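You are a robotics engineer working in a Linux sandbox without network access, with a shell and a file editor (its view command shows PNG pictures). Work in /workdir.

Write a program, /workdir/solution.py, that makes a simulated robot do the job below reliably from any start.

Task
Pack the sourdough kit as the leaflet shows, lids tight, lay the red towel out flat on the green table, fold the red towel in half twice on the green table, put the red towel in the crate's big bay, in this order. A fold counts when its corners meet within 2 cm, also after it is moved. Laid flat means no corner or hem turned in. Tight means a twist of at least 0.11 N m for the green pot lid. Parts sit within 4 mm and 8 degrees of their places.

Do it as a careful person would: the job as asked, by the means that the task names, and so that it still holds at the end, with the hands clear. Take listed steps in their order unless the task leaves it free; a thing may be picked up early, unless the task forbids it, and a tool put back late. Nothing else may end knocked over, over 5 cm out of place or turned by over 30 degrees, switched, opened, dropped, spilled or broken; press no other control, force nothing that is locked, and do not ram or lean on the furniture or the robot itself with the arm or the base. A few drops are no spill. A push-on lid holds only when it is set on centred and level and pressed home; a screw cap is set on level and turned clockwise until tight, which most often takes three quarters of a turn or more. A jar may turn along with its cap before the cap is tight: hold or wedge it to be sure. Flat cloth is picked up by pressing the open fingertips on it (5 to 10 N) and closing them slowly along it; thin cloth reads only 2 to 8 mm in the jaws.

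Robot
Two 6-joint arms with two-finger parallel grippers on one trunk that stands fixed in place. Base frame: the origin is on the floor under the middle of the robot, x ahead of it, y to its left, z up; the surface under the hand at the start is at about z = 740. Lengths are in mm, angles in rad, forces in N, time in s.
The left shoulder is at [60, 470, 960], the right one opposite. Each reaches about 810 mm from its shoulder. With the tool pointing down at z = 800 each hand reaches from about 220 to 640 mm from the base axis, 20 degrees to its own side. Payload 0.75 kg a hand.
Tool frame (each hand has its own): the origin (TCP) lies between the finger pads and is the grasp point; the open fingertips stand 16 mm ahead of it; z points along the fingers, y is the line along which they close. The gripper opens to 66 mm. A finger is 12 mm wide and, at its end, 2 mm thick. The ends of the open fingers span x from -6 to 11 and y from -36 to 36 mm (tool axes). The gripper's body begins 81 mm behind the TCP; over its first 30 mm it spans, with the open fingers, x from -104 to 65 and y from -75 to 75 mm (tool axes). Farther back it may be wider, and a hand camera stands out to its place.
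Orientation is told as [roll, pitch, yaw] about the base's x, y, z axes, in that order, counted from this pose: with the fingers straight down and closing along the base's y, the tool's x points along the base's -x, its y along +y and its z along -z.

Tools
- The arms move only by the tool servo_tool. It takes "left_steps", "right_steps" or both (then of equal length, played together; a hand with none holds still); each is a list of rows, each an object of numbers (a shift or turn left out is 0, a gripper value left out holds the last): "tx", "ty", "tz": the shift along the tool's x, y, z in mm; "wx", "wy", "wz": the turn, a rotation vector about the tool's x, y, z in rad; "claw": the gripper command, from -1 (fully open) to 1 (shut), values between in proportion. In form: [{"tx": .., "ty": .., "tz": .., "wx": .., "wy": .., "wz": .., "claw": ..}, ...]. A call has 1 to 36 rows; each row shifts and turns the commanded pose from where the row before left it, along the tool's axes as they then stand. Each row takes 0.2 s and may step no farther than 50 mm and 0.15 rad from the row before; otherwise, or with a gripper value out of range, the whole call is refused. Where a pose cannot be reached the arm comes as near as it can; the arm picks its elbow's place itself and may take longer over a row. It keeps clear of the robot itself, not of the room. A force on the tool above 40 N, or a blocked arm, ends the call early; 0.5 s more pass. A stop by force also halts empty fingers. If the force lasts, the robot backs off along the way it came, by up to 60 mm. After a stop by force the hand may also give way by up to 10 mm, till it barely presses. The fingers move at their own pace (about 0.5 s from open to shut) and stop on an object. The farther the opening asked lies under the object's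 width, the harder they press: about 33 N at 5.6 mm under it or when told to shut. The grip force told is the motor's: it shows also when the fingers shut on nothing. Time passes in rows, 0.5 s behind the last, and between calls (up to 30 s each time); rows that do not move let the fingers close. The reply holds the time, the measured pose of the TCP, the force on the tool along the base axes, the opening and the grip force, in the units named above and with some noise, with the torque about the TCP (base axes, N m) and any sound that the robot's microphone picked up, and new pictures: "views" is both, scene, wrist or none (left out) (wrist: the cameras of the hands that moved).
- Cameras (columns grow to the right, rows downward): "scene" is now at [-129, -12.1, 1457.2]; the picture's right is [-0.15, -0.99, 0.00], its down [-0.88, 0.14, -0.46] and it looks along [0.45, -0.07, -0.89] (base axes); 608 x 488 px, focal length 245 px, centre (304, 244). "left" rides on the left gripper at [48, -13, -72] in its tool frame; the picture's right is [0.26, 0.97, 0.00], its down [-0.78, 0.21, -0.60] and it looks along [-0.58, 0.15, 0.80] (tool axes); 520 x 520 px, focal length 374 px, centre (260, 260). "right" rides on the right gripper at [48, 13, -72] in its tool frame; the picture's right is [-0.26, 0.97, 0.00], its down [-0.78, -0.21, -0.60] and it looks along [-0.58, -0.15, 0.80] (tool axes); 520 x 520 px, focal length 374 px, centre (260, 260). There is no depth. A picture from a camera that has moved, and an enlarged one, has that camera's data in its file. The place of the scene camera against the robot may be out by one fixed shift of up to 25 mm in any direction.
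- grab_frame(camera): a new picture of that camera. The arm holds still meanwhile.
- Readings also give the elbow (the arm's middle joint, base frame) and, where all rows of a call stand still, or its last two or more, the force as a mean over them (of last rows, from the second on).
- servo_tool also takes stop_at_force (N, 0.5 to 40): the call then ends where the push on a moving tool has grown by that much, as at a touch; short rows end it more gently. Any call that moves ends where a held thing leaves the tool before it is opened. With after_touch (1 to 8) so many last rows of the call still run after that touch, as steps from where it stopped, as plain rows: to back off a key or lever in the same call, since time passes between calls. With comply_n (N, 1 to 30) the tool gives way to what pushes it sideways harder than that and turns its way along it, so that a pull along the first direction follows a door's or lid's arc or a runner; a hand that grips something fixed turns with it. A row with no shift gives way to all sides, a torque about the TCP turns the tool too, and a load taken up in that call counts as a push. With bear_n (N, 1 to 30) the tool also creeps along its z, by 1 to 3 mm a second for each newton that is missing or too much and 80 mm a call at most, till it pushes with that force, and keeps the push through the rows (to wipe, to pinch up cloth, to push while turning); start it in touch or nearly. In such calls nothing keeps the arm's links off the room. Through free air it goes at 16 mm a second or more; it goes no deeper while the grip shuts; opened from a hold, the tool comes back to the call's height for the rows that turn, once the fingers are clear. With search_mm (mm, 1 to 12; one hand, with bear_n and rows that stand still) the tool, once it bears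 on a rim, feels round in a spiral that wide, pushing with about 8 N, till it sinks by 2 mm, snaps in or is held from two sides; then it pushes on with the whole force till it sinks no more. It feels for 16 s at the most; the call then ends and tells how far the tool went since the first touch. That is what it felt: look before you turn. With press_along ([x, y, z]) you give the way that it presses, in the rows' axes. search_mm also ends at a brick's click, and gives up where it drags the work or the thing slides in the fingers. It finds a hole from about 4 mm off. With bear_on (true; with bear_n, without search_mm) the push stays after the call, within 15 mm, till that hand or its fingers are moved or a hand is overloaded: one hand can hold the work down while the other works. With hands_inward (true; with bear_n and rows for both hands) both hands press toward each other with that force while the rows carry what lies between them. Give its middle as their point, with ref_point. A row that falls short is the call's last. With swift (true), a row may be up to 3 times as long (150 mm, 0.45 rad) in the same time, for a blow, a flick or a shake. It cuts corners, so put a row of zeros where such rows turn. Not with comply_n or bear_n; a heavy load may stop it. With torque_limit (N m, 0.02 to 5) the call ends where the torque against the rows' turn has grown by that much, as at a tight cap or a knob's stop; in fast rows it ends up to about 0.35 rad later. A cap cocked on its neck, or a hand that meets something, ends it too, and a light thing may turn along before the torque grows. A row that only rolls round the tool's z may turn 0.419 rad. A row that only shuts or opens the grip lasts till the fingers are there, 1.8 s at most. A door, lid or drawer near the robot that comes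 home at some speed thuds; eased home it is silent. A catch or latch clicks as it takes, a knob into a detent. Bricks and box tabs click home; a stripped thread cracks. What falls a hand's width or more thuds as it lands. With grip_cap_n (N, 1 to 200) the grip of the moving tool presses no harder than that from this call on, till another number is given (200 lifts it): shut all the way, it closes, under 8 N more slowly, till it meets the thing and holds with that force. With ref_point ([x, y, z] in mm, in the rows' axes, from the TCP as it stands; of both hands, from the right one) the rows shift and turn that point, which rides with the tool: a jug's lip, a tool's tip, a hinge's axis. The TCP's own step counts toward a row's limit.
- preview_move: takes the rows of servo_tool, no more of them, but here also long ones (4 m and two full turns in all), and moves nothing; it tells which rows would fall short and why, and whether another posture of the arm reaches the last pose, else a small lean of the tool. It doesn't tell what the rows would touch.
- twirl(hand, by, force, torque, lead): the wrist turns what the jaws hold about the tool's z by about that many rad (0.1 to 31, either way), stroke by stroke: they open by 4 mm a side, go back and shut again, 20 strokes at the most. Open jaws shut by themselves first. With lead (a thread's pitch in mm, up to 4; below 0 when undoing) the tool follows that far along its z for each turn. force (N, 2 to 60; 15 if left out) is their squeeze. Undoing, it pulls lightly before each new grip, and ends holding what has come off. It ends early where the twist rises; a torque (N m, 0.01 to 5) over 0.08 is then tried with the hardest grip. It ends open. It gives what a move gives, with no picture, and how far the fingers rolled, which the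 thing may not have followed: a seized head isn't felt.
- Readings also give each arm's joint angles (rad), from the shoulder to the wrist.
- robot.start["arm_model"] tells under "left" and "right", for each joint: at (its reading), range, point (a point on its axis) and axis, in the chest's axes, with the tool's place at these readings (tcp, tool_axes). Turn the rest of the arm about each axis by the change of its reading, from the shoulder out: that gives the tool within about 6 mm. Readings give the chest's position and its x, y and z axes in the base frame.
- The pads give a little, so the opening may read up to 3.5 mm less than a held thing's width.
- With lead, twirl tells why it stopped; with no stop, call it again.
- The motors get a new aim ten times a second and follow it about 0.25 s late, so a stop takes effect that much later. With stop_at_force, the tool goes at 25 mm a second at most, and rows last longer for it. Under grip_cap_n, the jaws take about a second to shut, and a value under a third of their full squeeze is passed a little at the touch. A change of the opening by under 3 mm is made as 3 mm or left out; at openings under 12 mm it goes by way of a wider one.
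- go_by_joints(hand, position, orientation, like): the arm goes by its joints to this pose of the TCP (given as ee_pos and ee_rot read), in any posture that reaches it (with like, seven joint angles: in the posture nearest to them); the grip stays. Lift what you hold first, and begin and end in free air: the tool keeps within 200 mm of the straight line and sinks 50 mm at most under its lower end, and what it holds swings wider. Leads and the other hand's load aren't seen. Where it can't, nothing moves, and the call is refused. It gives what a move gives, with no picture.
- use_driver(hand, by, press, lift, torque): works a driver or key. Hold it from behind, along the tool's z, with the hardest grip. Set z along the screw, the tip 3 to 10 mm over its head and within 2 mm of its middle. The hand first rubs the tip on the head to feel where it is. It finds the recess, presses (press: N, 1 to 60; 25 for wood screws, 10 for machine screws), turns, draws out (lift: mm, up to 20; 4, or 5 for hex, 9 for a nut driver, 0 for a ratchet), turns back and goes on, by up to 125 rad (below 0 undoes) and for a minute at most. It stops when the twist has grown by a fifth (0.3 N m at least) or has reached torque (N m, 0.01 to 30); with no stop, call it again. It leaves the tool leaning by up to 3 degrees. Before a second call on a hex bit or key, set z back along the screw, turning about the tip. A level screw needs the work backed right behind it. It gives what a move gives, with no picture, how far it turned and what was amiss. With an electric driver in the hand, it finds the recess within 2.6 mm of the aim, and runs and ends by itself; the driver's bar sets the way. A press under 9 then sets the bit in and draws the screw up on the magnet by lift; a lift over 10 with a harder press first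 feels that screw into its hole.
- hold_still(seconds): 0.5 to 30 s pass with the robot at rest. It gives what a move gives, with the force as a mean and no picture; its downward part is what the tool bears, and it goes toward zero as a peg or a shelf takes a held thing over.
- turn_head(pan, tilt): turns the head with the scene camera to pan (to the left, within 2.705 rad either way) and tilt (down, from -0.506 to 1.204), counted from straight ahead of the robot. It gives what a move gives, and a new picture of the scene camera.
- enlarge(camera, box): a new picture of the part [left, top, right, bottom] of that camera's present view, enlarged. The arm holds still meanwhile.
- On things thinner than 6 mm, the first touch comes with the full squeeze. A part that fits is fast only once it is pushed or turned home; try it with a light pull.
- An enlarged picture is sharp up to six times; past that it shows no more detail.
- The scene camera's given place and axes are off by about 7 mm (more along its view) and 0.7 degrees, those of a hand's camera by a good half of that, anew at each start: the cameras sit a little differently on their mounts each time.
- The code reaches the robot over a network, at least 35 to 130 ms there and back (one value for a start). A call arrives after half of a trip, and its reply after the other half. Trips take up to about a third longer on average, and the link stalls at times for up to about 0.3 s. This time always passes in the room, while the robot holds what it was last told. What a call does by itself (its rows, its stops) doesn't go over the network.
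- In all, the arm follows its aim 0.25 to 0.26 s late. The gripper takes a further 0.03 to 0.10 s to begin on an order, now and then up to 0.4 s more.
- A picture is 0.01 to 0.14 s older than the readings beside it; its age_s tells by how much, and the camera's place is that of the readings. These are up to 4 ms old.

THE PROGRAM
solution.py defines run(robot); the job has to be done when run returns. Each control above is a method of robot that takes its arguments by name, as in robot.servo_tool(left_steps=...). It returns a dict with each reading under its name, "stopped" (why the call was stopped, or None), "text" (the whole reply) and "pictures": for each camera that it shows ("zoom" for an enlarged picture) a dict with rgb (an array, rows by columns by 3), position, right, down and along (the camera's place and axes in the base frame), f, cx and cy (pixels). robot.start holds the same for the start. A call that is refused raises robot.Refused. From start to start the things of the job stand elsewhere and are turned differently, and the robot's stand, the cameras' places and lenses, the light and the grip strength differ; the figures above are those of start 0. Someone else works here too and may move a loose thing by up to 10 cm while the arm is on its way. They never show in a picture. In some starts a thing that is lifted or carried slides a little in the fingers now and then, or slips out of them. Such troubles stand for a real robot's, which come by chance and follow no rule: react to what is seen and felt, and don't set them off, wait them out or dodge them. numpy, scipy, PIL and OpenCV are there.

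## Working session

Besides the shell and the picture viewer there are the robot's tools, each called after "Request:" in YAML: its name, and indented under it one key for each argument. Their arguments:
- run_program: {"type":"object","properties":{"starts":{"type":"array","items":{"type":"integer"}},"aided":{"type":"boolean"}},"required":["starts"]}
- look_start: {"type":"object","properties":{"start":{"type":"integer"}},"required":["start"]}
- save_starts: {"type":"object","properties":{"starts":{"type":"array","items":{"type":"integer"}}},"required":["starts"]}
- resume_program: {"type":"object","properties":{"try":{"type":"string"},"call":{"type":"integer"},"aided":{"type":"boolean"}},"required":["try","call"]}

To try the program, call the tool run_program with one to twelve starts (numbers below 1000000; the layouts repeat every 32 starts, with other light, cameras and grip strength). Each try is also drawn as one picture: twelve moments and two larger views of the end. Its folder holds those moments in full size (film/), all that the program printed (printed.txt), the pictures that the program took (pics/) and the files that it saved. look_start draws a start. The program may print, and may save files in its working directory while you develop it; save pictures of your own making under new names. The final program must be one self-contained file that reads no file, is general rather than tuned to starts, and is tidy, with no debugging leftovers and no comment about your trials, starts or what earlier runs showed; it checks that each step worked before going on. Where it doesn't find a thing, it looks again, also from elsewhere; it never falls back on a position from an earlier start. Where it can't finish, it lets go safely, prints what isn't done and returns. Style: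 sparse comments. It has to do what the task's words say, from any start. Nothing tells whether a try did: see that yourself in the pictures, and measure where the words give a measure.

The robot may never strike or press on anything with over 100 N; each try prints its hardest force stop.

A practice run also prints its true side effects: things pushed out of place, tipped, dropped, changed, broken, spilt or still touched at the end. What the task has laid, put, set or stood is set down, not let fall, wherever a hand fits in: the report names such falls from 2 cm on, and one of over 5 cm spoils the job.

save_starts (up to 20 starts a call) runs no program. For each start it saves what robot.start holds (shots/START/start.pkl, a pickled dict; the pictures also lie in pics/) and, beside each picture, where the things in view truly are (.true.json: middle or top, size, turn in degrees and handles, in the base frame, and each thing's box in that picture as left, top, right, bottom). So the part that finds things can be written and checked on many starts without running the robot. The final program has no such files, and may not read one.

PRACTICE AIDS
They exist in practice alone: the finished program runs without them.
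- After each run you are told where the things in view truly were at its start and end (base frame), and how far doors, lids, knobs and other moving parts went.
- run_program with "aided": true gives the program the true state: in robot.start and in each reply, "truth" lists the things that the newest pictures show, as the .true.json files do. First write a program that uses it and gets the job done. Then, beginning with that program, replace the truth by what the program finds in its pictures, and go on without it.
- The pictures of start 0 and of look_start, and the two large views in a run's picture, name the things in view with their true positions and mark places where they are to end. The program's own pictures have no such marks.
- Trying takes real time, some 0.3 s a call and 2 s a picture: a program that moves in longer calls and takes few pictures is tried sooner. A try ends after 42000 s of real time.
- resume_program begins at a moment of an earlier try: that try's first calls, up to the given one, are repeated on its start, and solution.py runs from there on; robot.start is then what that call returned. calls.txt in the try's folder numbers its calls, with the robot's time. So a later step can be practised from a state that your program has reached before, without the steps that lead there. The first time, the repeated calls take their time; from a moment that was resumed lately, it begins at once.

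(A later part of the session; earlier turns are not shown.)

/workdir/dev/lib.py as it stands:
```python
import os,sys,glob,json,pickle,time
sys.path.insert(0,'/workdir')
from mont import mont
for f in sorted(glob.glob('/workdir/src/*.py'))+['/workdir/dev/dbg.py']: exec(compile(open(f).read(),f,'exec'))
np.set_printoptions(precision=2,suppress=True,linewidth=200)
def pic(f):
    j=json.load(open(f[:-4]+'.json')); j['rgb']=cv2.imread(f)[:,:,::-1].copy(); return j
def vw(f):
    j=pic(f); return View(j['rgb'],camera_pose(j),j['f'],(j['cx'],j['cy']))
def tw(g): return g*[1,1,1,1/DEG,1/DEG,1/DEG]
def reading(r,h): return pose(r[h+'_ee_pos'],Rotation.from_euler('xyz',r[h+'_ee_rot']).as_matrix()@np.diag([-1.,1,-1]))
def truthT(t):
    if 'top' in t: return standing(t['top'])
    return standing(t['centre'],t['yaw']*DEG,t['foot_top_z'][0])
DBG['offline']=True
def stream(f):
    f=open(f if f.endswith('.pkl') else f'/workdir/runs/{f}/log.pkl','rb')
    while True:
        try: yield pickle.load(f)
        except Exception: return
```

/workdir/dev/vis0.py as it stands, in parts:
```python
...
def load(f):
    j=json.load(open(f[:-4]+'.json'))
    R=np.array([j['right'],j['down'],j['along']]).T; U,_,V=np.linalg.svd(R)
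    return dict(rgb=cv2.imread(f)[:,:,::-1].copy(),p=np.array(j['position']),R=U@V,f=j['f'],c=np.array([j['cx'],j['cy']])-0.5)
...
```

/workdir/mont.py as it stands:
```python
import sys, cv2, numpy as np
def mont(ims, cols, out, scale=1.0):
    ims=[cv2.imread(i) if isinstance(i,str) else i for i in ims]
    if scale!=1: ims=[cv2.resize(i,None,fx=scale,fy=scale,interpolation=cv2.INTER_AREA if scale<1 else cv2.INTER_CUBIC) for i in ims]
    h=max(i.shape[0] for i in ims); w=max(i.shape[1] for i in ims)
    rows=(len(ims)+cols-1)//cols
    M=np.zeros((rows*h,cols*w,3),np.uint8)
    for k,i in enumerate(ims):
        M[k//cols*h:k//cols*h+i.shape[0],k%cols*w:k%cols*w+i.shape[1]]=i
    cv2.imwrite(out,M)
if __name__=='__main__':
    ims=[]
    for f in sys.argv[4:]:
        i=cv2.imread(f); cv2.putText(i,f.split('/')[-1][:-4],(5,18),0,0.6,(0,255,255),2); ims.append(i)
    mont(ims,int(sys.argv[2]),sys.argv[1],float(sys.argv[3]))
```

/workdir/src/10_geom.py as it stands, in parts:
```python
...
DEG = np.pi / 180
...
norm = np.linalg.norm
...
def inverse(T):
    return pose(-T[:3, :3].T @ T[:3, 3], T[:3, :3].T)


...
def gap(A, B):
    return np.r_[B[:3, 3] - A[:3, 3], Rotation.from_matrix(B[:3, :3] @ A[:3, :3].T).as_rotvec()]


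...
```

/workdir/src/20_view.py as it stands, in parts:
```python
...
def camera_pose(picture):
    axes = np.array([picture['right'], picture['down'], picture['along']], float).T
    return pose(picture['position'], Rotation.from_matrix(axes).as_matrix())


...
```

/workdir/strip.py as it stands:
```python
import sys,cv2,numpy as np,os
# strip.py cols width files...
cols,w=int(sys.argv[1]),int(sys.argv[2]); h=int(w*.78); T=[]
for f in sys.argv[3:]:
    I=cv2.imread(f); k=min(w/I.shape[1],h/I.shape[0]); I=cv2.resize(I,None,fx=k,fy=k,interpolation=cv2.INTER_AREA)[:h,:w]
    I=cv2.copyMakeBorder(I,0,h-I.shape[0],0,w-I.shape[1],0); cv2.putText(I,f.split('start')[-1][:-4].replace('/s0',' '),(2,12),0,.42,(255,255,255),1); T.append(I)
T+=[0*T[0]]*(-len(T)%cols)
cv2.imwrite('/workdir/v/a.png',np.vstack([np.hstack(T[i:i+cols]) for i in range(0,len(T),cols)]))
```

Request:
run_program:
  starts: [0,8,10,11,15,22,25]
  aided: true

```text
start 0: the program ran to its end; ended at 337 s after 163 calls; force stops 0; side effects: sk rest tipped; sk starter on the floor; sk starter lid on the floor; sk seed on the floor; sk salt on the floor; sk salt lid on the floor; picture: runs/015_start0/film.png
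truly, at the start (base frame, mm): sourdough kit crate middle [567.0, -420.0, 758.0], turned -146.0 degrees; starter pot middle [504.0, 285.0, 771.0], turned 110.0 degrees; flour pot middle [333.0, 466.0, 768.0], turned -43.0 degrees; seed pot middle [601.0, 205.0, 765.0], turned 9.0 degrees; salt pot middle [330.0, 351.0, 762.0], turned -121.0 degrees; round flour brush middle [403.0, 417.0, 768.0], turned -93.0 degrees; small bowl scraper middle [411.0, 307.0, 776.0], turned -72.0 degrees; green pot lid middle [308.0, 278.0, 747.0], turned 84.0 degrees; yellow pot lid middle [496.0, 99.0, 747.0], turned 173.0 degrees; purple pot lid middle [533.0, 443.0, 747.0], turned -25.0 degrees; blue pot lid middle [357.0, 114.0, 747.0], turned 46.0 degrees; red towel middle [414.0, -28.0, 757.0], its own corners [[471.0, 8.0, 741.0], [531.0, -96.0, 743.0], [353.0, -21.0, 748.0], [348.0, 95.0, 752.0]], 26% lying open; green table top [600.0, -70.0, 740.0], turned -90.0 degrees; crate's big bay top [601.0, -472.0, 745.0], turned -146.0 degrees; scraper rest middle [411.0, 307.0, 749.0], turned -72.0 degrees
truly, at the end (base frame, mm): sourdough kit crate middle [567.0, -420.0, 758.0], turned -146.0 degrees; flour pot middle [408.0, 480.0, 768.0], turned -41.0 degrees; purple pot lid middle [533.0, 443.0, 747.0], turned -25.0 degrees; red towel middle [384.0, 34.0, 748.0], its own corners [[333.0, -171.0, 741.0], [393.0, -76.0, 741.0], [278.0, 254.0, 741.0], [573.0, 111.0, 741.0]], 54% lying open; green table top [600.0, -70.0, 740.0], turned -90.0 degrees; crate's big bay top [601.0, -472.0, 745.0], turned -146.0 degrees

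start 8: the program ran to its end; ended at 265 s after 149 calls; force stops 0; side effects: sk starter on the floor; sk starter lid on the floor; sk flour on the floor; sk flour lid on the floor; sk seed lid on the floor; sk salt on the floor; picture: runs/015_start8/film.png
truly, at the start (base frame, mm): sourdough kit crate middle [599.0, -342.0, 758.0], turned 177.0 degrees; starter pot middle [485.0, 340.0, 771.0], turned -82.0 degrees; flour pot middle [532.0, -10.0, 768.0], turned -88.0 degrees; seed pot middle [508.0, 231.0, 765.0], turned -36.0 degrees; salt pot middle [465.0, 74.0, 762.0], turned -63.0 degrees; round flour brush middle [553.0, 134.0, 768.0], turned -136.0 degrees; small bowl scraper middle [402.0, 276.0, 776.0], turned -67.0 degrees; green pot lid middle [271.0, 423.0, 747.0], turned 40.0 degrees; yellow pot lid middle [298.0, 165.0, 747.0], turned -15.0 degrees; purple pot lid middle [571.0, 352.0, 747.0], turned -26.0 degrees; blue pot lid middle [501.0, 445.0, 747.0], turned 120.0 degrees; red towel middle [380.0, -68.0, 759.0], its own corners [[431.0, -19.0, 741.0], [500.0, -116.0, 741.0], [301.0, -77.0, 741.0], [285.0, 45.0, 751.0]], 27% lying open; green table top [550.0, -70.0, 740.0], turned -90.0 degrees; crate's big bay top [596.0, -403.0, 745.0], turned 177.0 degrees; scraper rest middle [402.0, 276.0, 749.0], turned -67.0 degrees
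truly, at the end (base frame, mm): sourdough kit crate middle [599.0, -342.0, 758.0], turned 177.0 degrees; seed pot middle [505.0, 217.0, 765.0], turned -41.0 degrees; blue pot lid middle [501.0, 445.0, 747.0], turned 120.0 degrees; red towel middle [364.0, 299.0, 762.0], its own corners [[307.0, 284.0, 741.0], [389.0, 340.0, 770.0], [428.0, 143.0, 742.0], [309.0, 274.0, 741.0]], 17% lying open; green table top [550.0, -70.0, 740.0], turned -90.0 degrees; crate's big bay top [596.0, -403.0, 745.0], turned 177.0 degrees

start 10: the program ran to its end; ended at 212 s after 120 calls; force stops 0; side effects: sk flour lid on the floor; sk seed lid on the floor; sk salt on the floor; sk salt lid on the floor; sk brush on the floor; sk scraper on the floor; picture: runs/015_start10/film.png
truly, at the start (base frame, mm): sourdough kit crate middle [568.0, -272.0, 758.0], turned 57.0 degrees; starter pot middle [577.0, 436.0, 771.0], turned -83.0 degrees; flour pot middle [328.0, 559.0, 768.0], turned 99.0 degrees; seed pot middle [663.0, 446.0, 765.0], turned -128.0 degrees; salt pot middle [674.0, 184.0, 762.0], turned -143.0 degrees; round flour brush middle [582.0, 232.0, 768.0], turned -7.0 degrees; small bowl scraper middle [305.0, 435.0, 776.0], turned -86.0 degrees; green pot lid middle [409.0, 451.0, 747.0], turned -75.0 degrees; yellow pot lid middle [494.0, 332.0, 747.0], turned 78.0 degrees; purple pot lid middle [353.0, 287.0, 747.0], turned -14.0 degrees; blue pot lid middle [599.0, 100.0, 747.0], turned 80.0 degrees; red towel middle [406.0, 58.0, 758.0], its own corners [[461.0, 75.0, 741.0], [524.0, 0.0, 759.0], [342.0, 39.0, 741.0], [322.0, 189.0, 741.0]], 29% lying open; green table top [600.0, 80.0, 740.0], turned -90.0 degrees; crate's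 big bay top [516.0, -238.0, 745.0], turned 57.0 degrees; scraper rest middle [305.0, 435.0, 749.0], turned -86.0 degrees
truly, at the end (base frame, mm):

start 11: the program ran to its end; ended at 256 s after 127 calls; force stops 0; side effects: sk starter lid on the floor; sk flour lid on the floor; sk salt on the floor; sk salt lid on the floor; sk brush on the floor; sk rest on the floor; picture: runs/015_start11/film.png
truly, at the start (base frame, mm): sourdough kit crate middle [723.0, -288.0, 758.0], turned -143.0 degrees; starter pot middle [570.0, 463.0, 771.0], turned -125.0 degrees; flour pot middle [460.0, 553.0, 768.0], turned 88.0 degrees; seed pot middle [589.0, 577.0, 765.0], turned 176.0 degrees; salt pot middle [582.0, 272.0, 762.0], turned 130.0 degrees; round flour brush middle [508.0, 181.0, 768.0], turned 80.0 degrees; small bowl scraper middle [498.0, 305.0, 776.0], turned -110.0 degrees; green pot lid middle [412.0, 402.0, 747.0], turned -19.0 degrees; yellow pot lid middle [363.0, 191.0, 747.0], turned 36.0 degrees; purple pot lid middle [370.0, 497.0, 747.0], turned 50.0 degrees; blue pot lid middle [367.0, 288.0, 747.0], turned 13.0 degrees; red towel middle [480.0, 32.0, 759.0], its own corners [[531.0, 81.0, 741.0], [600.0, -16.0, 741.0], [401.0, 23.0, 741.0], [385.0, 145.0, 751.0]], 27% lying open; green table top [650.0, 30.0, 740.0], turned -90.0 degrees; crate's big bay top [760.0, -338.0, 745.0], turned -143.0 degrees; scraper rest middle [498.0, 305.0, 749.0], turned -110.0 degrees; sourdough kit leaflet middle [789.0, 355.0, 873.0], turned -103.0 degrees
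truly, at the end (base frame, mm): sourdough kit crate middle [604.0, -403.0, 758.0], turned -150.0 degrees; starter pot middle [570.0, 463.0, 771.0], turned -125.0 degrees; flour pot middle [460.0, 553.0, 768.0], turned 88.0 degrees; seed pot middle [589.0, 577.0, 765.0], turned 176.0 degrees; salt pot middle [383.0, 709.0, 22.0], turned -151.0 degrees; round flour brush middle [438.0, 808.0, 19.0], turned 157.0 degrees; small bowl scraper middle [258.0, 613.0, 40.0], turned 141.0 degrees; green pot lid middle [446.0, 633.0, 8.0], turned 54.0 degrees; purple pot lid middle [370.0, 497.0, 747.0], turned 50.0 degrees; blue pot lid middle [2673.0, 1527.0, 19.0], turned -177.0 degrees; red towel middle [558.0, 76.0, 754.0], its own corners [[433.0, 118.0, 744.0], [357.0, 130.0, 741.0], [603.0, -9.0, 741.0], [629.0, -104.0, 758.0]], 33% lying open; crate's big bay top [635.0, -457.0, 745.0], turned -150.0 degrees

start 15: the program ran to its end; ended at 260 s after 134 calls; force stops 0; side effects: sk starter on the floor; sk starter lid on the floor; sk flour on the floor; sk flour lid on the floor; sk seed on the floor; sk seed lid on the floor; picture: runs/015_start15/film.png
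truly, at the start (base frame, mm): sourdough kit crate middle [576.0, -568.0, 758.0], turned 106.0 degrees; starter pot middle [321.0, 129.0, 771.0], turned -33.0 degrees; flour pot middle [365.0, -48.0, 768.0], turned 156.0 degrees; seed pot middle [621.0, 119.0, 765.0], turned -23.0 degrees; salt pot middle [392.0, 35.0, 762.0], turned 79.0 degrees; round flour brush middle [624.0, 12.0, 768.0], turned -46.0 degrees; small bowl scraper middle [455.0, 130.0, 776.0], turned -101.0 degrees; green pot lid middle [349.0, 302.0, 747.0], turned 32.0 degrees; yellow pot lid middle [436.0, 274.0, 747.0], turned 78.0 degrees; purple pot lid middle [527.0, -11.0, 747.0], turned 130.0 degrees; blue pot lid middle [649.0, -114.0, 747.0], turned 165.0 degrees; red towel middle [420.0, -238.0, 757.0], its own corners [[467.0, -209.0, 741.0], [547.0, -256.0, 746.0], [344.0, -270.0, 741.0], [321.0, -144.0, 741.0]], 28% lying open; green table top [600.0, -220.0, 740.0], turned -90.0 degrees; crate's big bay top [516.0, -585.0, 745.0], turned 106.0 degrees
truly, at the end (base frame, mm):

start 22: the program ran to its end; ended at 414 s after 189 calls; force stops 0; side effects: sk starter on the floor; sk starter lid on the floor; sk flour on the floor; sk flour lid on the floor; sk seed on the floor; sk seed lid on the floor; picture: runs/015_start22/film.png
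truly, at the start (base frame, mm): sourdough kit crate middle [525.0, -515.0, 758.0], turned 180.0 degrees; starter pot middle [608.0, 69.0, 771.0], turned 156.0 degrees; flour pot middle [675.0, -157.0, 768.0], turned 171.0 degrees; seed pot middle [490.0, 357.0, 765.0], turned 122.0 degrees; salt pot middle [613.0, 162.0, 762.0], turned 88.0 degrees; round flour brush middle [378.0, 231.0, 768.0], turned 169.0 degrees; small bowl scraper middle [353.0, 123.0, 776.0], turned -84.0 degrees; green pot lid middle [390.0, 303.0, 747.0], turned -5.0 degrees; yellow pot lid middle [524.0, -105.0, 747.0], turned -3.0 degrees; purple pot lid middle [556.0, 274.0, 747.0], turned 161.0 degrees; blue pot lid middle [258.0, 308.0, 747.0], turned -137.0 degrees; red towel middle [388.0, -181.0, 757.0], its own corners [[448.0, -111.0, 741.0], [517.0, -213.0, 745.0], [344.0, -190.0, 741.0], [311.0, -79.0, 742.0]], 28% lying open; green table top [550.0, -170.0, 740.0], turned -90.0 degrees; crate's big bay top [525.0, -577.0, 745.0], turned 180.0 degrees; scraper rest middle [353.0, 123.0, 749.0], turned -84.0 degrees
truly, at the end (base frame, mm): sourdough kit crate middle [525.0, -515.0, 758.0], turned 180.0 degrees; blue pot lid middle [259.0, 384.0, 747.0], turned -139.0 degrees; red towel middle [480.0, 23.0, 746.0], its own corners [[555.0, -131.0, 741.0], [286.0, -134.0, 746.0], [444.0, 212.0, 741.0], [578.0, 206.0, 743.0]], 65% lying open; green table top [550.0, -170.0, 740.0], turned -90.0 degrees; crate's big bay top [525.0, -577.0, 745.0], turned 180.0 degrees

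start 25: the program ran to its end; ended at 302 s after 159 calls; force stops 0; side effects: sk rest tipped; sk starter on the floor; sk seed on the floor; sk seed lid on the floor; sk salt lid on the floor; sk brush on the floor; picture: runs/015_start25/film.png
truly, at the start (base frame, mm): sourdough kit crate middle [510.0, -326.0, 758.0], turned 10.0 degrees; starter pot middle [543.0, 408.0, 771.0], turned -92.0 degrees; flour pot middle [418.0, 555.0, 768.0], turned 7.0 degrees; seed pot middle [624.0, -38.0, 765.0], turned -146.0 degrees; salt pot middle [527.0, 245.0, 762.0], turned 169.0 degrees; round flour brush middle [556.0, 111.0, 768.0], turned 45.0 degrees; small bowl scraper middle [444.0, 366.0, 776.0], turned -104.0 degrees; green pot lid middle [362.0, 474.0, 747.0], turned -27.0 degrees; yellow pot lid middle [515.0, 491.0, 747.0], turned 162.0 degrees; purple pot lid middle [382.0, 247.0, 747.0], turned -64.0 degrees; blue pot lid middle [270.0, 189.0, 747.0], turned -93.0 degrees; red towel middle [422.0, 44.0, 758.0], its own corners [[470.0, 84.0, 741.0], [540.0, -6.0, 747.0], [340.0, 28.0, 741.0], [365.0, 164.0, 742.0]], 26% lying open; green table top [600.0, 30.0, 740.0], turned -90.0 degrees; crate's big bay top [499.0, -264.0, 745.0], turned 10.0 degrees; scraper rest middle [444.0, 366.0, 749.0], turned -104.0 degrees
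truly, at the end (base frame, mm): sourdough kit crate middle [535.0, -362.0, 758.0], turned 3.0 degrees; starter pot middle [387.0, 704.0, 31.0], turned -41.0 degrees; flour pot middle [418.0, 555.0, 768.0], turned 7.0 degrees; seed pot middle [359.0, -631.0, 25.0], turned 154.0 degrees; salt pot middle [461.0, 211.0, 762.0], turned 172.0 degrees; small bowl scraper middle [-2.0, 487.0, 2.0], turned 27.0 degrees; green pot lid middle [362.0, 474.0, 747.0], turned -27.0 degrees; yellow pot lid middle [515.0, 491.0, 747.0], turned 162.0 degrees; purple pot lid middle [6561.0, 617.0, 22.0], turned 7.0 degrees; red towel middle [504.0, 92.0, 755.0], its own corners [[459.0, 48.0, 751.0], [344.0, 95.0, 752.0], [386.0, 23.0, 757.0], [567.0, 125.0, 771.0]], 27% lying open; green table top [600.0, 30.0, 740.0], turned -90.0 degrees; crate's big bay top [531.0, -300.0, 745.0], turned 3.0 degrees
```

```bash
cd /workdir; for s in 0 8 10 11 15 22 25; do echo "== $s"; sed -n '/origin/,$p' runs/015_start$s/out.txt | grep -E "origin|TROUBLE|  !|s pinch|lifted|clear" | cut -c1-150 | sed -e ':a;N;$!ba;s/\n[0-9]* [0-9]*s   lifted/ L/g' | head -22; done; python3 strip.py 5 380 $(ls runs/015_start22/s0*.jpg | head -25)
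```

```text
== 0
78 146s origin [290.  66. 740.]
86 160s pinch left [363.9  83.8 742. ] yaw -86 lean 0 [ 1.2 -1.6  1.5] 7.6 [-2.7, 2.8, 9.2] L [ 0.6  0.7 13.2] 3.2
91 167s clear 157.4799917426211
98 190s pinch right [321.3  99.1 742. ] yaw 114 lean 15 [2.4 8.9 3.1] 6.8 [1.6, 2.9, 9.9] L [-0.3 -3.8 12.6] 3.2
108 205s clear 119.57996659930852
115 222s pinch left [384.4 -17.1 742. ] yaw 33 lean 0 [ 0.  -3.6  1.7] 2.2 [-6.8, 9.2, 8.6] L [-1.2  0.9 12.9] 2.2
132 257s pinch left [495.4  72.3 742. ] yaw 24 lean 3 [ 3.5 -2.8  1.1] 2.2 [-0.1, -0.1, 10.0] L [-4.  -0.9 13. ] 2.2
146 290s pinch left [325.5  92.9 742. ] yaw -8 lean 0 [ 0.4 -4.4  1.5] 2.2 [-1.7, 0.6, 8.9] L [ 0.3  0.6 12.1] 2.2
151 307s pinch right [ 572.7 -113.6  742. ] yaw 81 lean 9 [8.4 8.1 1.9] 3.6 [-9.4, -6.2, 9.4] L [-1.  -0.7 12.2] 3.2
== 8
87 157s origin [290.   98.5 740. ]
95 169s pinch left [291.4  20.1 742. ] yaw -54 lean 0 [ 2.6 -0.1 -1.2] 11.5 [-3.2, 7.5, 9.0] L [-0.9 -3.  14.8] 3.0
100 175s clear 136.16219577790923
107 194s pinch right [362.9  14.3 742. ] yaw 4 lean 0 [ 2.2  4.3 -0.2] 2.2 [-1.7, -5.4, 8.5] L [-2.2 -0.4 12.4] 2.2
117 208s clear 244.72403284610098
124 228s pinch left [353.2 -18.9 742. ] yaw -146 lean 0 [-0.  -3.8  2.3] 4.4 [-6.7, 9.3, 9.5] L [ 0.3 -0.6 13.1] 4.4
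128 234s   ! servo_tool {'stopped': 'stopped in row 18 (left hand): the arm was blocked; the commanded pose is now the measured one'}
130 237s   ! servo_tool {'stopped': 'stopped in row 10 (right hand): the held thing left the tool; the commanded pose is now the measured one'}
130 237s TROUBLE the towel slipped out of the fingers
141 256s pinch left [407.2 380.7 742. ] yaw 75 lean 0 [-3.  -0.5 -1.1] 0.0 [-3.4, 2.8, 11.4] L [ 1.8 -2.6 16.3] 0.0
142 257s TROUBLE the fingers missed the towel
== 10
80 133s origin [290.   66.5 740. ]
88 147s pinch left [328.7 159.  742. ] yaw -80 lean 0 [ 2.5 -2.6  4.7] 0.0 [-3.4, 3.7, 8.1] L [ 0.3  0.3 13.7] 0.0
89 148s TROUBLE the fingers missed the towel
100 169s pinch left [328.7 163.2 742. ] yaw -79 lean 0 [ 2.1 -2.2  4.5] 1.5 [0.2, 1.9, 8.9] L [-0.2 -0.3 13.6] 1.5
105 175s clear 75.26831386490097
112 202s pinch right [367.5  13.3 742. ] yaw 2 lean 0 [ 1.9  7.8 -0.9] 9.0 [1.1, 2.1, 9.8]
113 203s   ! servo_tool {'stopped': 'stopped in row 3 (right hand): the held thing left the tool; the commanded pose is now the measured one'} L [1.9 1.9 5. ] 0.0
113 203s TROUBLE the fingers missed the towel
== 11
86 160s origin [314.5  75.  740. ]
94 178s pinch left [389.9 128.3 742. ] yaw -54 lean 0 [-0.7 -0.7  0.5] 7.0 [-2.8, 3.0, 8.8] L [ 1.  -3.  15.5] 6.8
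99 184s clear 107.79549511124979
102 190s TROUBLE the towel cannot be reached
111 216s pinch left [379.5 133.9 742. ] yaw -26 lean 0 [ 5.3 -3.4  2.7] 8.0 [1.6, -0.1, 9.2] L [-3.2 -0.7 12.9] 7.5
112 217s TROUBLE the towel cannot be reached
121 246s pinch left [362.6 131.9 742. ] yaw -11 lean 0 [-0.6 -0.   0.7] 2.8 [-5.3, 6.1, 9.7] L [ 1.2 -4.  14.4] 2.8
122 247s TROUBLE the towel cannot be reached
== 15
94 185s origin [290.  30. 740.]
102 200s pinch right [ 323.  -177.3  742. ] yaw 107 lean 0 [ 3.1 -1.1 -0.7] 0.0 [-2.0, -1.8, 10.6] L [ 0.5 -1.  13.3] 0.0
103 201s TROUBLE the fingers missed the towel
114 223s pinch right [ 324.9 -173.2  742. ] yaw 107 lean 0 [-0.4  0.9 -0.6] 2.0 [-2.0, -3.4, 8.7] L [ 0.1  1.  13.7] 2.0
119 230s clear 40.0
126 248s pinch left [321.4 -32.  742. ] yaw -146 lean 0 [ 0.8 -1.9  0.2] 0.0 [-2.0, 6.0, 10.7] L [-2.7  1.2 12.5] 0.0
127 250s TROUBLE the fingers missed the towel
== 22
95 195s origin [290.  30. 740.]
103 215s pinch left [311.8 -85.6 742. ] yaw -77 lean 15 [ 4.5 -7.4  0.8] 1.4 [-0.9, 0.2, 10.0] L [-0.5  5.3 10.2] 1.4
108 222s clear 41.28930927418582
115 241s pinch right [402.   37.3 742. ] yaw -4 lean 9 [6.1 5.5 0.1] 2.5 [4.4, 7.6, 9.3] L [ 1.  -2.2 11.5] 2.2
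125 256s clear 40.0
132 283s pinch left [362.7  -4.  742. ] yaw 4 lean 0 [ 3.6 -8.2  0.6] 2.8 [-2.1, 3.8, 8.8] L [-1.7  1.  11.4] 2.8
149 314s pinch right [480.1 -37.1 742. ] yaw -22 lean 3 [0.7 2.9 0.1] 2.2 [-8.0, -8.9, 8.7] L [ 0.2 -1.  12.5] 2.2
163 348s pinch left [426.9 209.9 742. ] yaw -60 lean 0 [ 2.9 -1.4  0.6] 2.5 [-1.5, 0.2, 8.5] L [ 0.2  0.  12.9] 2.5
168 365s pinch right [ 327.1 -108.3  742. ] yaw 46 lean 0 [-0.2  1.2 -0.9] 0.0 [-1.5, -2.6, 9.6] L [-0.4  1.1 13.3] 0.0
169 367s TROUBLE the fingers missed the towel
178 386s pinch left [430.2 221.4 742. ] yaw -78 lean 0 [ 2.  -3.9  0.6] 3.6 [-0.9, 0.1, 10.1] L [-3.3 -1.  13.8] 3.6
183 404s pinch right [ 316.6 -110.5  742. ] yaw 37 lean 0 [-0.4  1.8 -0.9] 2.2 [-2.5, -3.7, 9.8]
184 406s   ! servo_tool {'stopped': 'stopped in row 4 (right hand): the held thing left the tool; the commanded pose is now the measured one'} L [ 0.4  1.8 12. ] 0.6
184 406s TROUBLE the fingers missed the towel
== 25
94 170s origin [290.   74.9 740. ]
102 185s pinch left [357.5 130.8 742. ] yaw -85 lean 0 [ 2.3 -2.5  0.6] 1.4 [0.8, -0.8, 9.8] L [-0.6  0.9 12.5] 1.4
107 192s clear 171.37696093978457
114 218s pinch right [366.2   9.2 742. ] yaw 3 lean 0 [1.7 5.5 0.2] 6.4 [1.1, 0.4, 9.0] L [-1.9  0.4 13.2] 2.0
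124 232s clear 135.68267781580346
131 253s pinch left [349.9 125.9 742. ] yaw -48 lean 0 [ 0.1 -5.8  1. ] 3.1 [-0.3, -0.9, 8.5]
132 255s   ! servo_tool {'stopped': 'stopped in row 4 (left hand): the held thing left the tool; the commanded pose is now the measured one'} L [ 1.7  1.5 13.8] 0.0
132 255s TROUBLE the fingers missed the towel
144 282s pinch left [353.  126.7 742. ] yaw -42 lean 0 [ 1.8 -3.5 -0.2] 3.1 [-2.5, 2.6, 9.2] L [-1.2 -1.2 14.2] 3.1
149 288s clear 203.0303845864308
152 294s TROUBLE the towel cannot be reached
```

View /workdir/v/a.png

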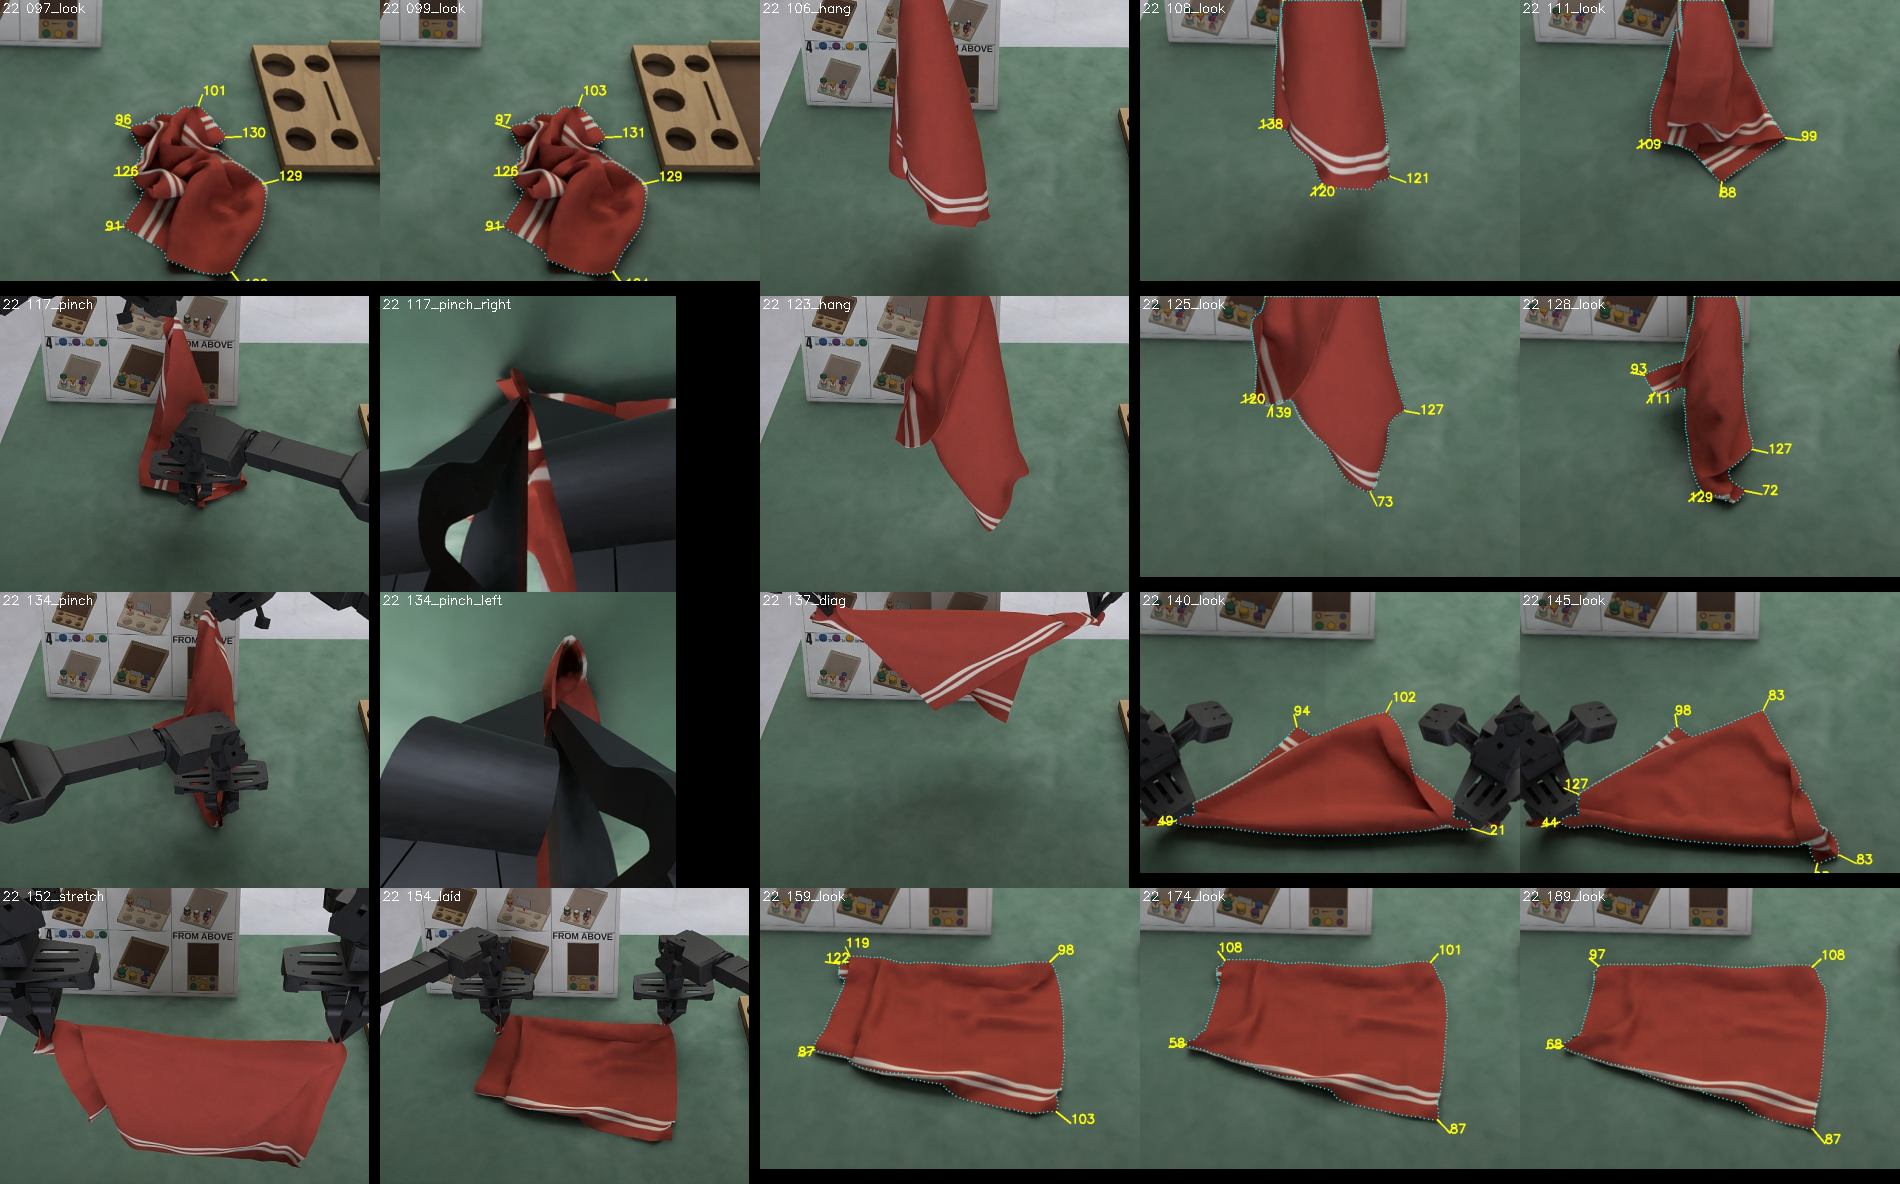

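```bash
cd /workdir && python3 - <<'E'
import re,ast,numpy as np,glob,itertools
M={}
for f in glob.glob('runs/015_start*/out.txt'):
    for l in open(f):
        m=re.search(r'CLOTH (\w*) (\[\[.*\]\]) (\S+)',l)
        if m:
            c=np.array(ast.literal_eval(m[2]))
            D={(i,j):int(np.linalg.norm(c[i]-c[j])) for i,j in itertools.combinations(range(4),2)}
            if m[1] in('diag','stretch'): print(f[9:17],m[1],c.tolist(),list(D.values()))
            for k in D: M[k]=max(M.get(k,0),D[k])
print(M)
E
grep moved runs/015_start0/out.txt | cut -c1-220 | tail -7; sed -n '/^124/,/^130/p' runs/015_start8/out.txt | cut -c1-250;  python3 strip.py 5 380 $(ls runs/015_start0/s0*.jpg | tail -n +2| head -25)
```

```text
start0/o diag [[580, -102, 1030], [469, -87, 964], [528, 275, 1041], [539, 83, 759]] [130, 380, 330, 374, 275, 341]
start0/o stretch [[314, -122, 1035], [201, -94, 977], [232, 84, 764], [281, 224, 1056]] [130, 350, 348, 279, 337, 327]
start0/o stretch [[603, -163, 1044], [542, -79, 938], [564, 232, 1052], [608, 113, 772]] [148, 397, 387, 331, 262, 307]
start8/o diag [[388, 229, 893], [432, 113, 1053], [458, 71, 933], [381, 215, 896]] [202, 177, 15, 129, 194, 167]
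start22/ diag [[448, -111, 741], [517, -213, 745], [344, -190, 741], [311, -79, 742]] [123, 130, 140, 174, 245, 115]
start22/ stretch [[448, -111, 741], [517, -213, 745], [344, -190, 741], [311, -79, 742]] [123, 130, 140, 174, 245, 115]
{(0, 1): 283, (0, 2): 428, (0, 3): 393, (1, 2): 374, (1, 3): 446, (2, 3): 341}
109 210s   moved True [('right', array([0.1, 0.1, 1.2]), 2.9, 36, [-4.6, -5.4, -0.9])]
119 229s   moved True [('left', array([ -3.8, -13.4,   1.2]), 2.2, 6, [-12.4, -0.3, -4.4]), ('right', array([-5.8, 15.9,  2.7]), 2.5, 18, [-6.3, 1.5, -1.6])]
121 233s   moved True [('left', array([  3.3, -10.8,   1.8]), 2.2, 0, [1.3, -8.3, 1.7]), ('right', array([1. , 8.8, 4.3]), 2.9, 0, [2.2, 8.8, 2.8])]
134 265s   moved True [('left', array([ 2.1, -1.3,  1.2]), 2.2, 0, [4.6, -4.5, 2.2]), ('right', array([ 2.2,  0.1, -1.2]), 2.5, 0, [4.6, 8.7, 2.5])]
136 270s   moved True [('left', array([ 0.8, -3.4,  3.2]), 2.2, 0, [-10.3, 3.7, 1.8]), ('right', array([1.5, 0.4, 3.5]), 2.5, 9, [-11.5, -7.3, 3.0])]
155 315s   moved True [('left', array([-0.4,  1.8,  2.8]), 2.2, 21, [-13.0, 4.5, -5.5]), ('right', array([-0.2, -0.1,  1.9]), 3.2, 48, [-0.2, 0.4, 2.3])]
157 320s   moved True [('left', array([0.8, 0.5, 3. ]), 2.2, 0, [1.7, -0.1, 2.9]), ('right', array([3.7, 0.7, 3.1]), 3.2, 0, [1.8, 1.1, 3.0])]
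124 228s pinch left [353.2 -18.9 742. ] yaw -146 lean 0 [-0.  -3.8  2.3] 4.4 [-6.7, 9.3, 9.5]
125 230s   lifted [ 0.3 -0.6 13.1] 4.4
126 230s   CLOTH pinch [[325, 28, 741], [487, 8, 750], [453, 40, 764], [386, -5, 741]] 0.22 864.0 {}
128 234s   ! servo_tool {'stopped': 'stopped in row 18 (left hand): the arm was blocked; the commanded pose is now the measured one'}
128 234s   moved False [('left', array([-155.2,  -97.2,   26.2]), 4.4, 11, [1.6, -2.5, 1.5]), ('right', array([-161.1,   72. ,   25.9]), 1.9, 30, [3.8, 7.2, 2.6])]
129 234s   CLOTH diag [[388, 229, 893], [432, 113, 1053], [458, 71, 933], [381, 215, 896]] 0.11 1076.0 {}
130 237s   ! servo_tool {'stopped': 'stopped in row 10 (right hand): the held thing left the tool; the commanded pose is now the measured one'}
```

View /workdir/v/a.png

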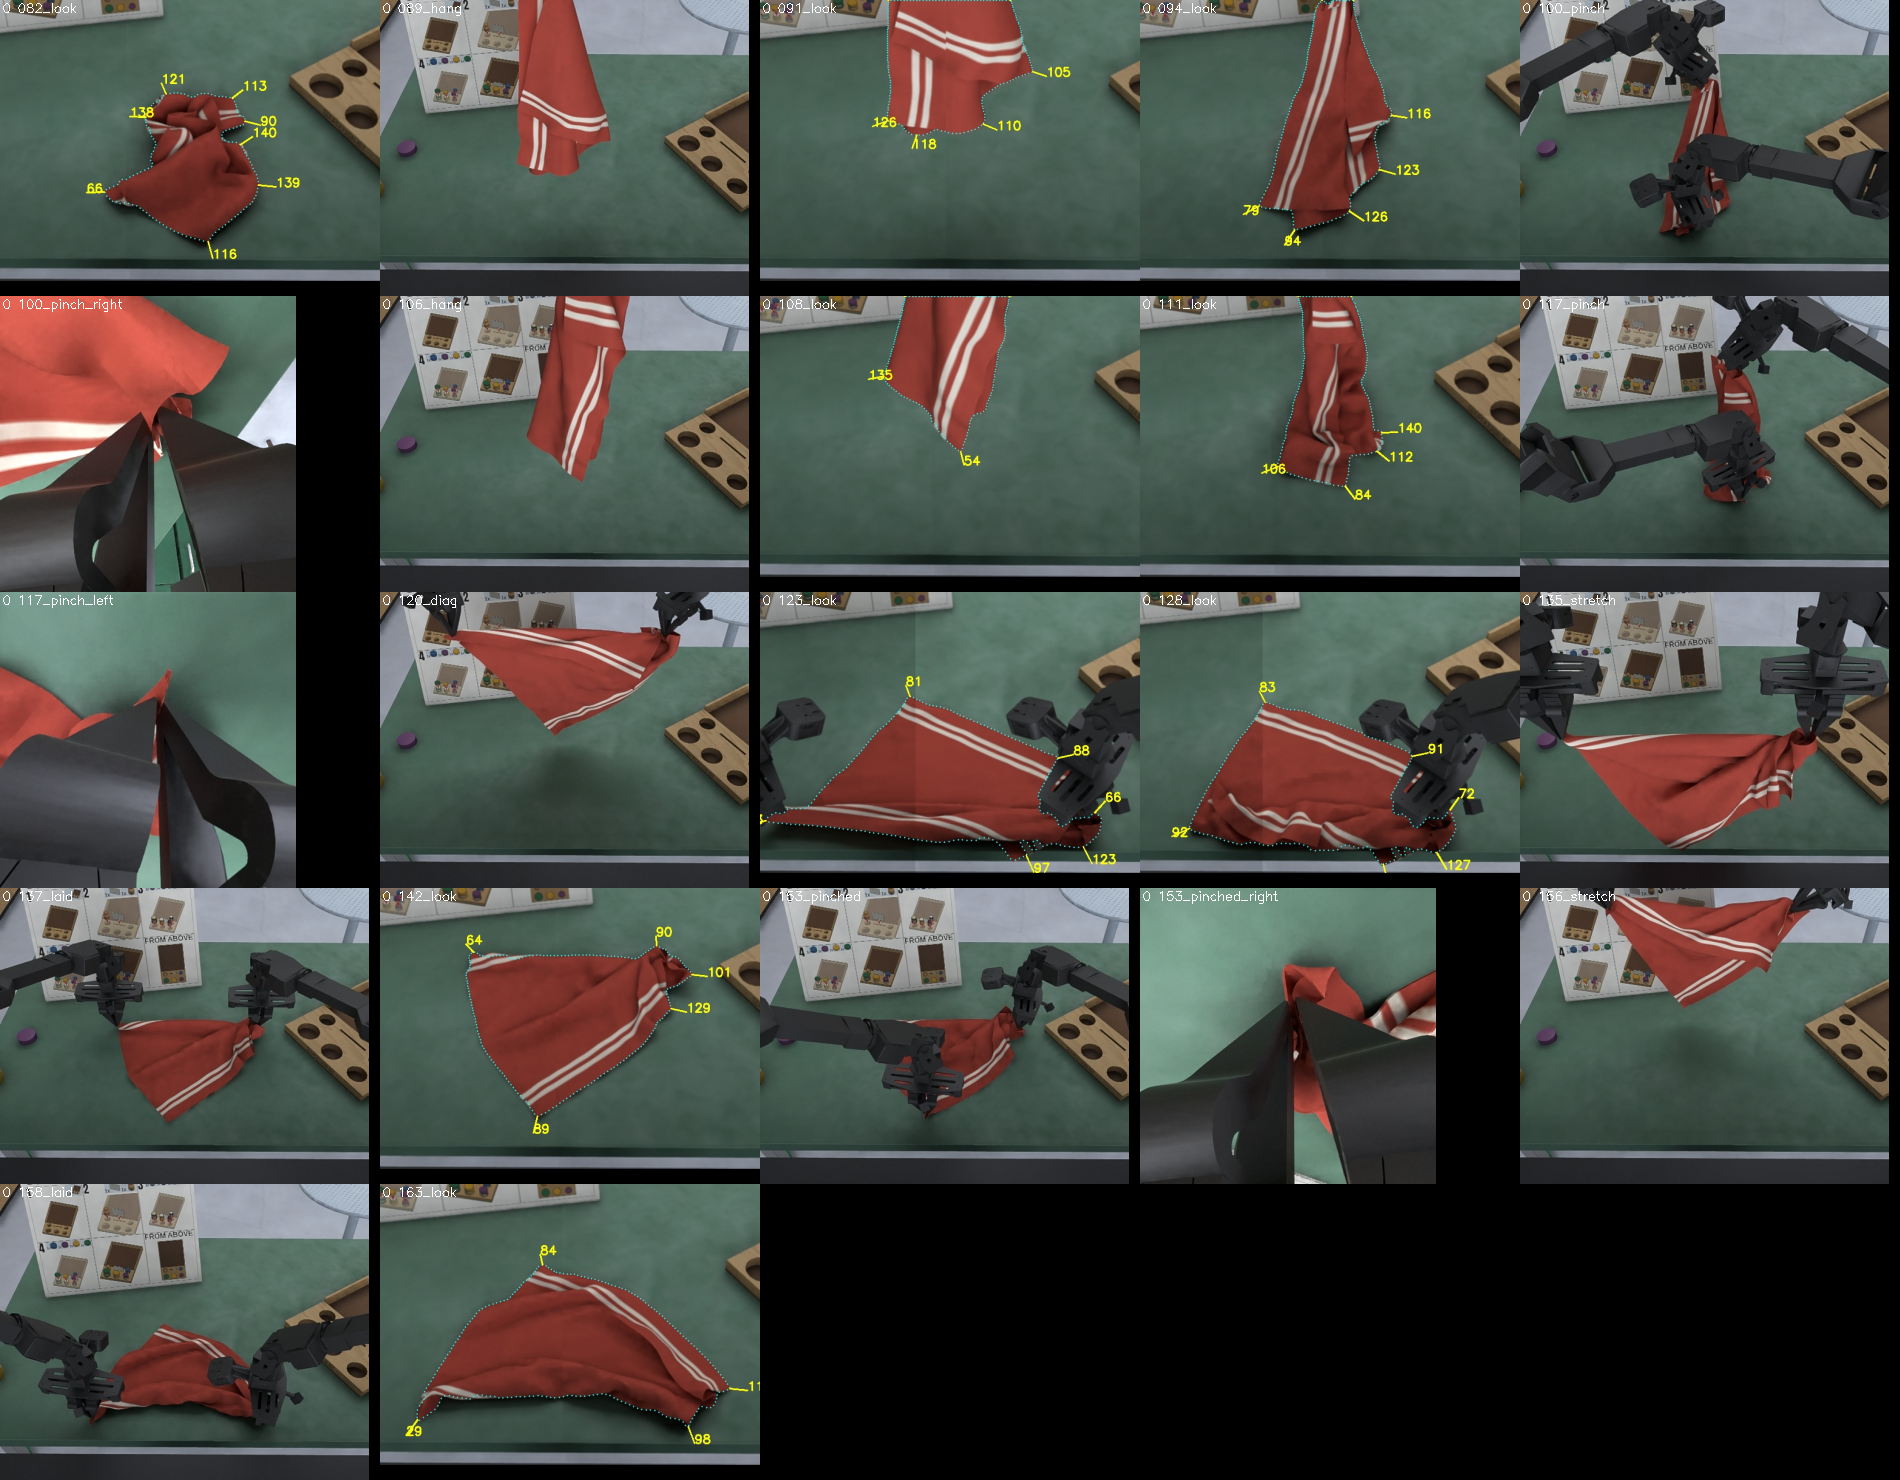

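```bash
cd /workdir && python3 - <<'E'
exec(open('/workdir/dev/lib.py').read())
for s in (0,8,10,11,15,22,25):
    st=pickle.load(open(glob.glob(f'runs/015_start{s}/ck_*clear.pkl')[0],'rb'))
    r=pickle.load(open(f'shots/{s}/start.pkl','rb'))
    for a in st['arms']:
        m0=inverse(reading(r,a['side']))@camera_pose(r['pictures'][a['side']])
        print(s,a['side'],'mount',tw(gap(m0,a['mount'])).round(1),'q',(a['errors'][:6]/DEG).round(1),'base',a['errors'][6:9].round(1),'tool',a['errors'][12:15].round(1),'f',round(r['pictures'][a['side']]['f']))
E
python3 - <<'E'
import cv2,numpy as np
T=[cv2.resize(cv2.imread(f'/workdir/runs/015_start{s}/d0012_left.jpg')[130:400],None,fx=1.5,fy=1.5) for s in (10,15)]
cv2.imwrite('/workdir/v/a.png',np.hstack(T))
E
```

```text
0 left mount [-0.3 -2.9  2.2 -0.1 -0.4  0.3] q [-0.8  0.1  0.2  3.2  0.1 -2.1] base [11.3  7.8  1.2] tool [ 0.9  0.5 -0.3] f 374
0 right mount [ 3.6 -2.7  0.2  0.3 -0.1  0. ] q [-0.4  0.  -0.1  2.3  2.6  0.6] base [19.6  5.  -0.1] tool [ 0.3  0.5 -0.1] f 374
8 left mount [-1.  -5.4 -8.  -0.2  0.2 -0.2] q [ 0.5  0.1 -0.1 -1.9 -2.2 -2.3] base [-18.5  -2.8   0.8] tool [ 1.1 -0.2 -0.2] f 374
8 right mount [-2.4 -0.4 -1.1  0.1 -0.1 -0.1] q [-0.7 -0.1 -0.1  2.3  1.5  1.3] base [-8.5 -9.  -0.6] tool [ 0.1 -0.1  0.2] f 374
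10 left mount [-0.4 -2.5  3.2 -0.2 -0.1  0.9] q [ 0.9 -0.1  0.  -1.9  1.4  1.1] base [ 6.9 -5.4  3.6] tool [ 2.1 -1.7 -0.9] f 374
10 right mount [-6.6  3.1  1.6  0.1  0.  -0.4] q [ 0.2  0.1 -0.1 -0.7 -0.1  0.4] base [ 1.7 -6.5 -0.1] tool [-0.1  0.2 -0.1] f 374
11 left mount [ 4.7 -0.3 -2.   0.   0.1 -0.2] q [ 0.5 -0.  -0.1 -1.4 -0.3  1.3] base [-17.8   4.    1.8] tool [ 1.3 -0.6 -0.3] f 374
11 right mount [-2.  -4.6  2.7  0.4  0.2 -0.3] q [-0.3 -0.3  0.1  2.   0.8 -1.2] base [-11.9  -2.7  -1.6] tool [0.3 0.  0.3] f 374
15 left mount [ 1.1  0.9 -2.7  0.  -0.2 -0.2] q [ 0.1  0.1  0.2 -0.6 -0.3 -2.4] base [-5.1 -8.   0.4] tool [ 0.4  0.3 -0.2] f 374
15 right mount [ 3.   2.2 -1.6  0.2  0.1 -0.2] q [-0.6  0.2 -0.   1.7 -1.1  1.4] base [ -8.6 -11.8   1.4] tool [ 0.2 -0.1 -0.1] f 374
22 left mount [-3.8 -5.   0.7  0.3 -0.2 -0.1] q [ 0.1 -0.2  0.1 -0.4  0.1  1.5] base [-2.1 18.4 -0.1] tool [ 0.4 -0.1 -0.1] f 374
22 right mount [-4.  -2.   1.3  0.1  0.4 -0.2] q [ 0.3 -0.1  0.1 -0.5  2.5 -1.9] base [ 5.1 15.5 -1. ] tool [0.2 0.2 0. ] f 374
25 left mount [-0.9  3.4  0.5 -0.2 -0.1 -0.4] q [ 0.4  0.  -0.2 -2.3  2.9  1.4] base [ 1.5 -4.8  0.4] tool [ 0.6 -0.3  0.1] f 374
25 right mount [-5.7  2.   3.2  0.1  0.2  0.6] q [ 0.6  0.3 -0.2 -2.3 -1.   1.2] base [-12.3  -7.7  -0.1] tool [-0.1 -0.1  0.1] f 374
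```

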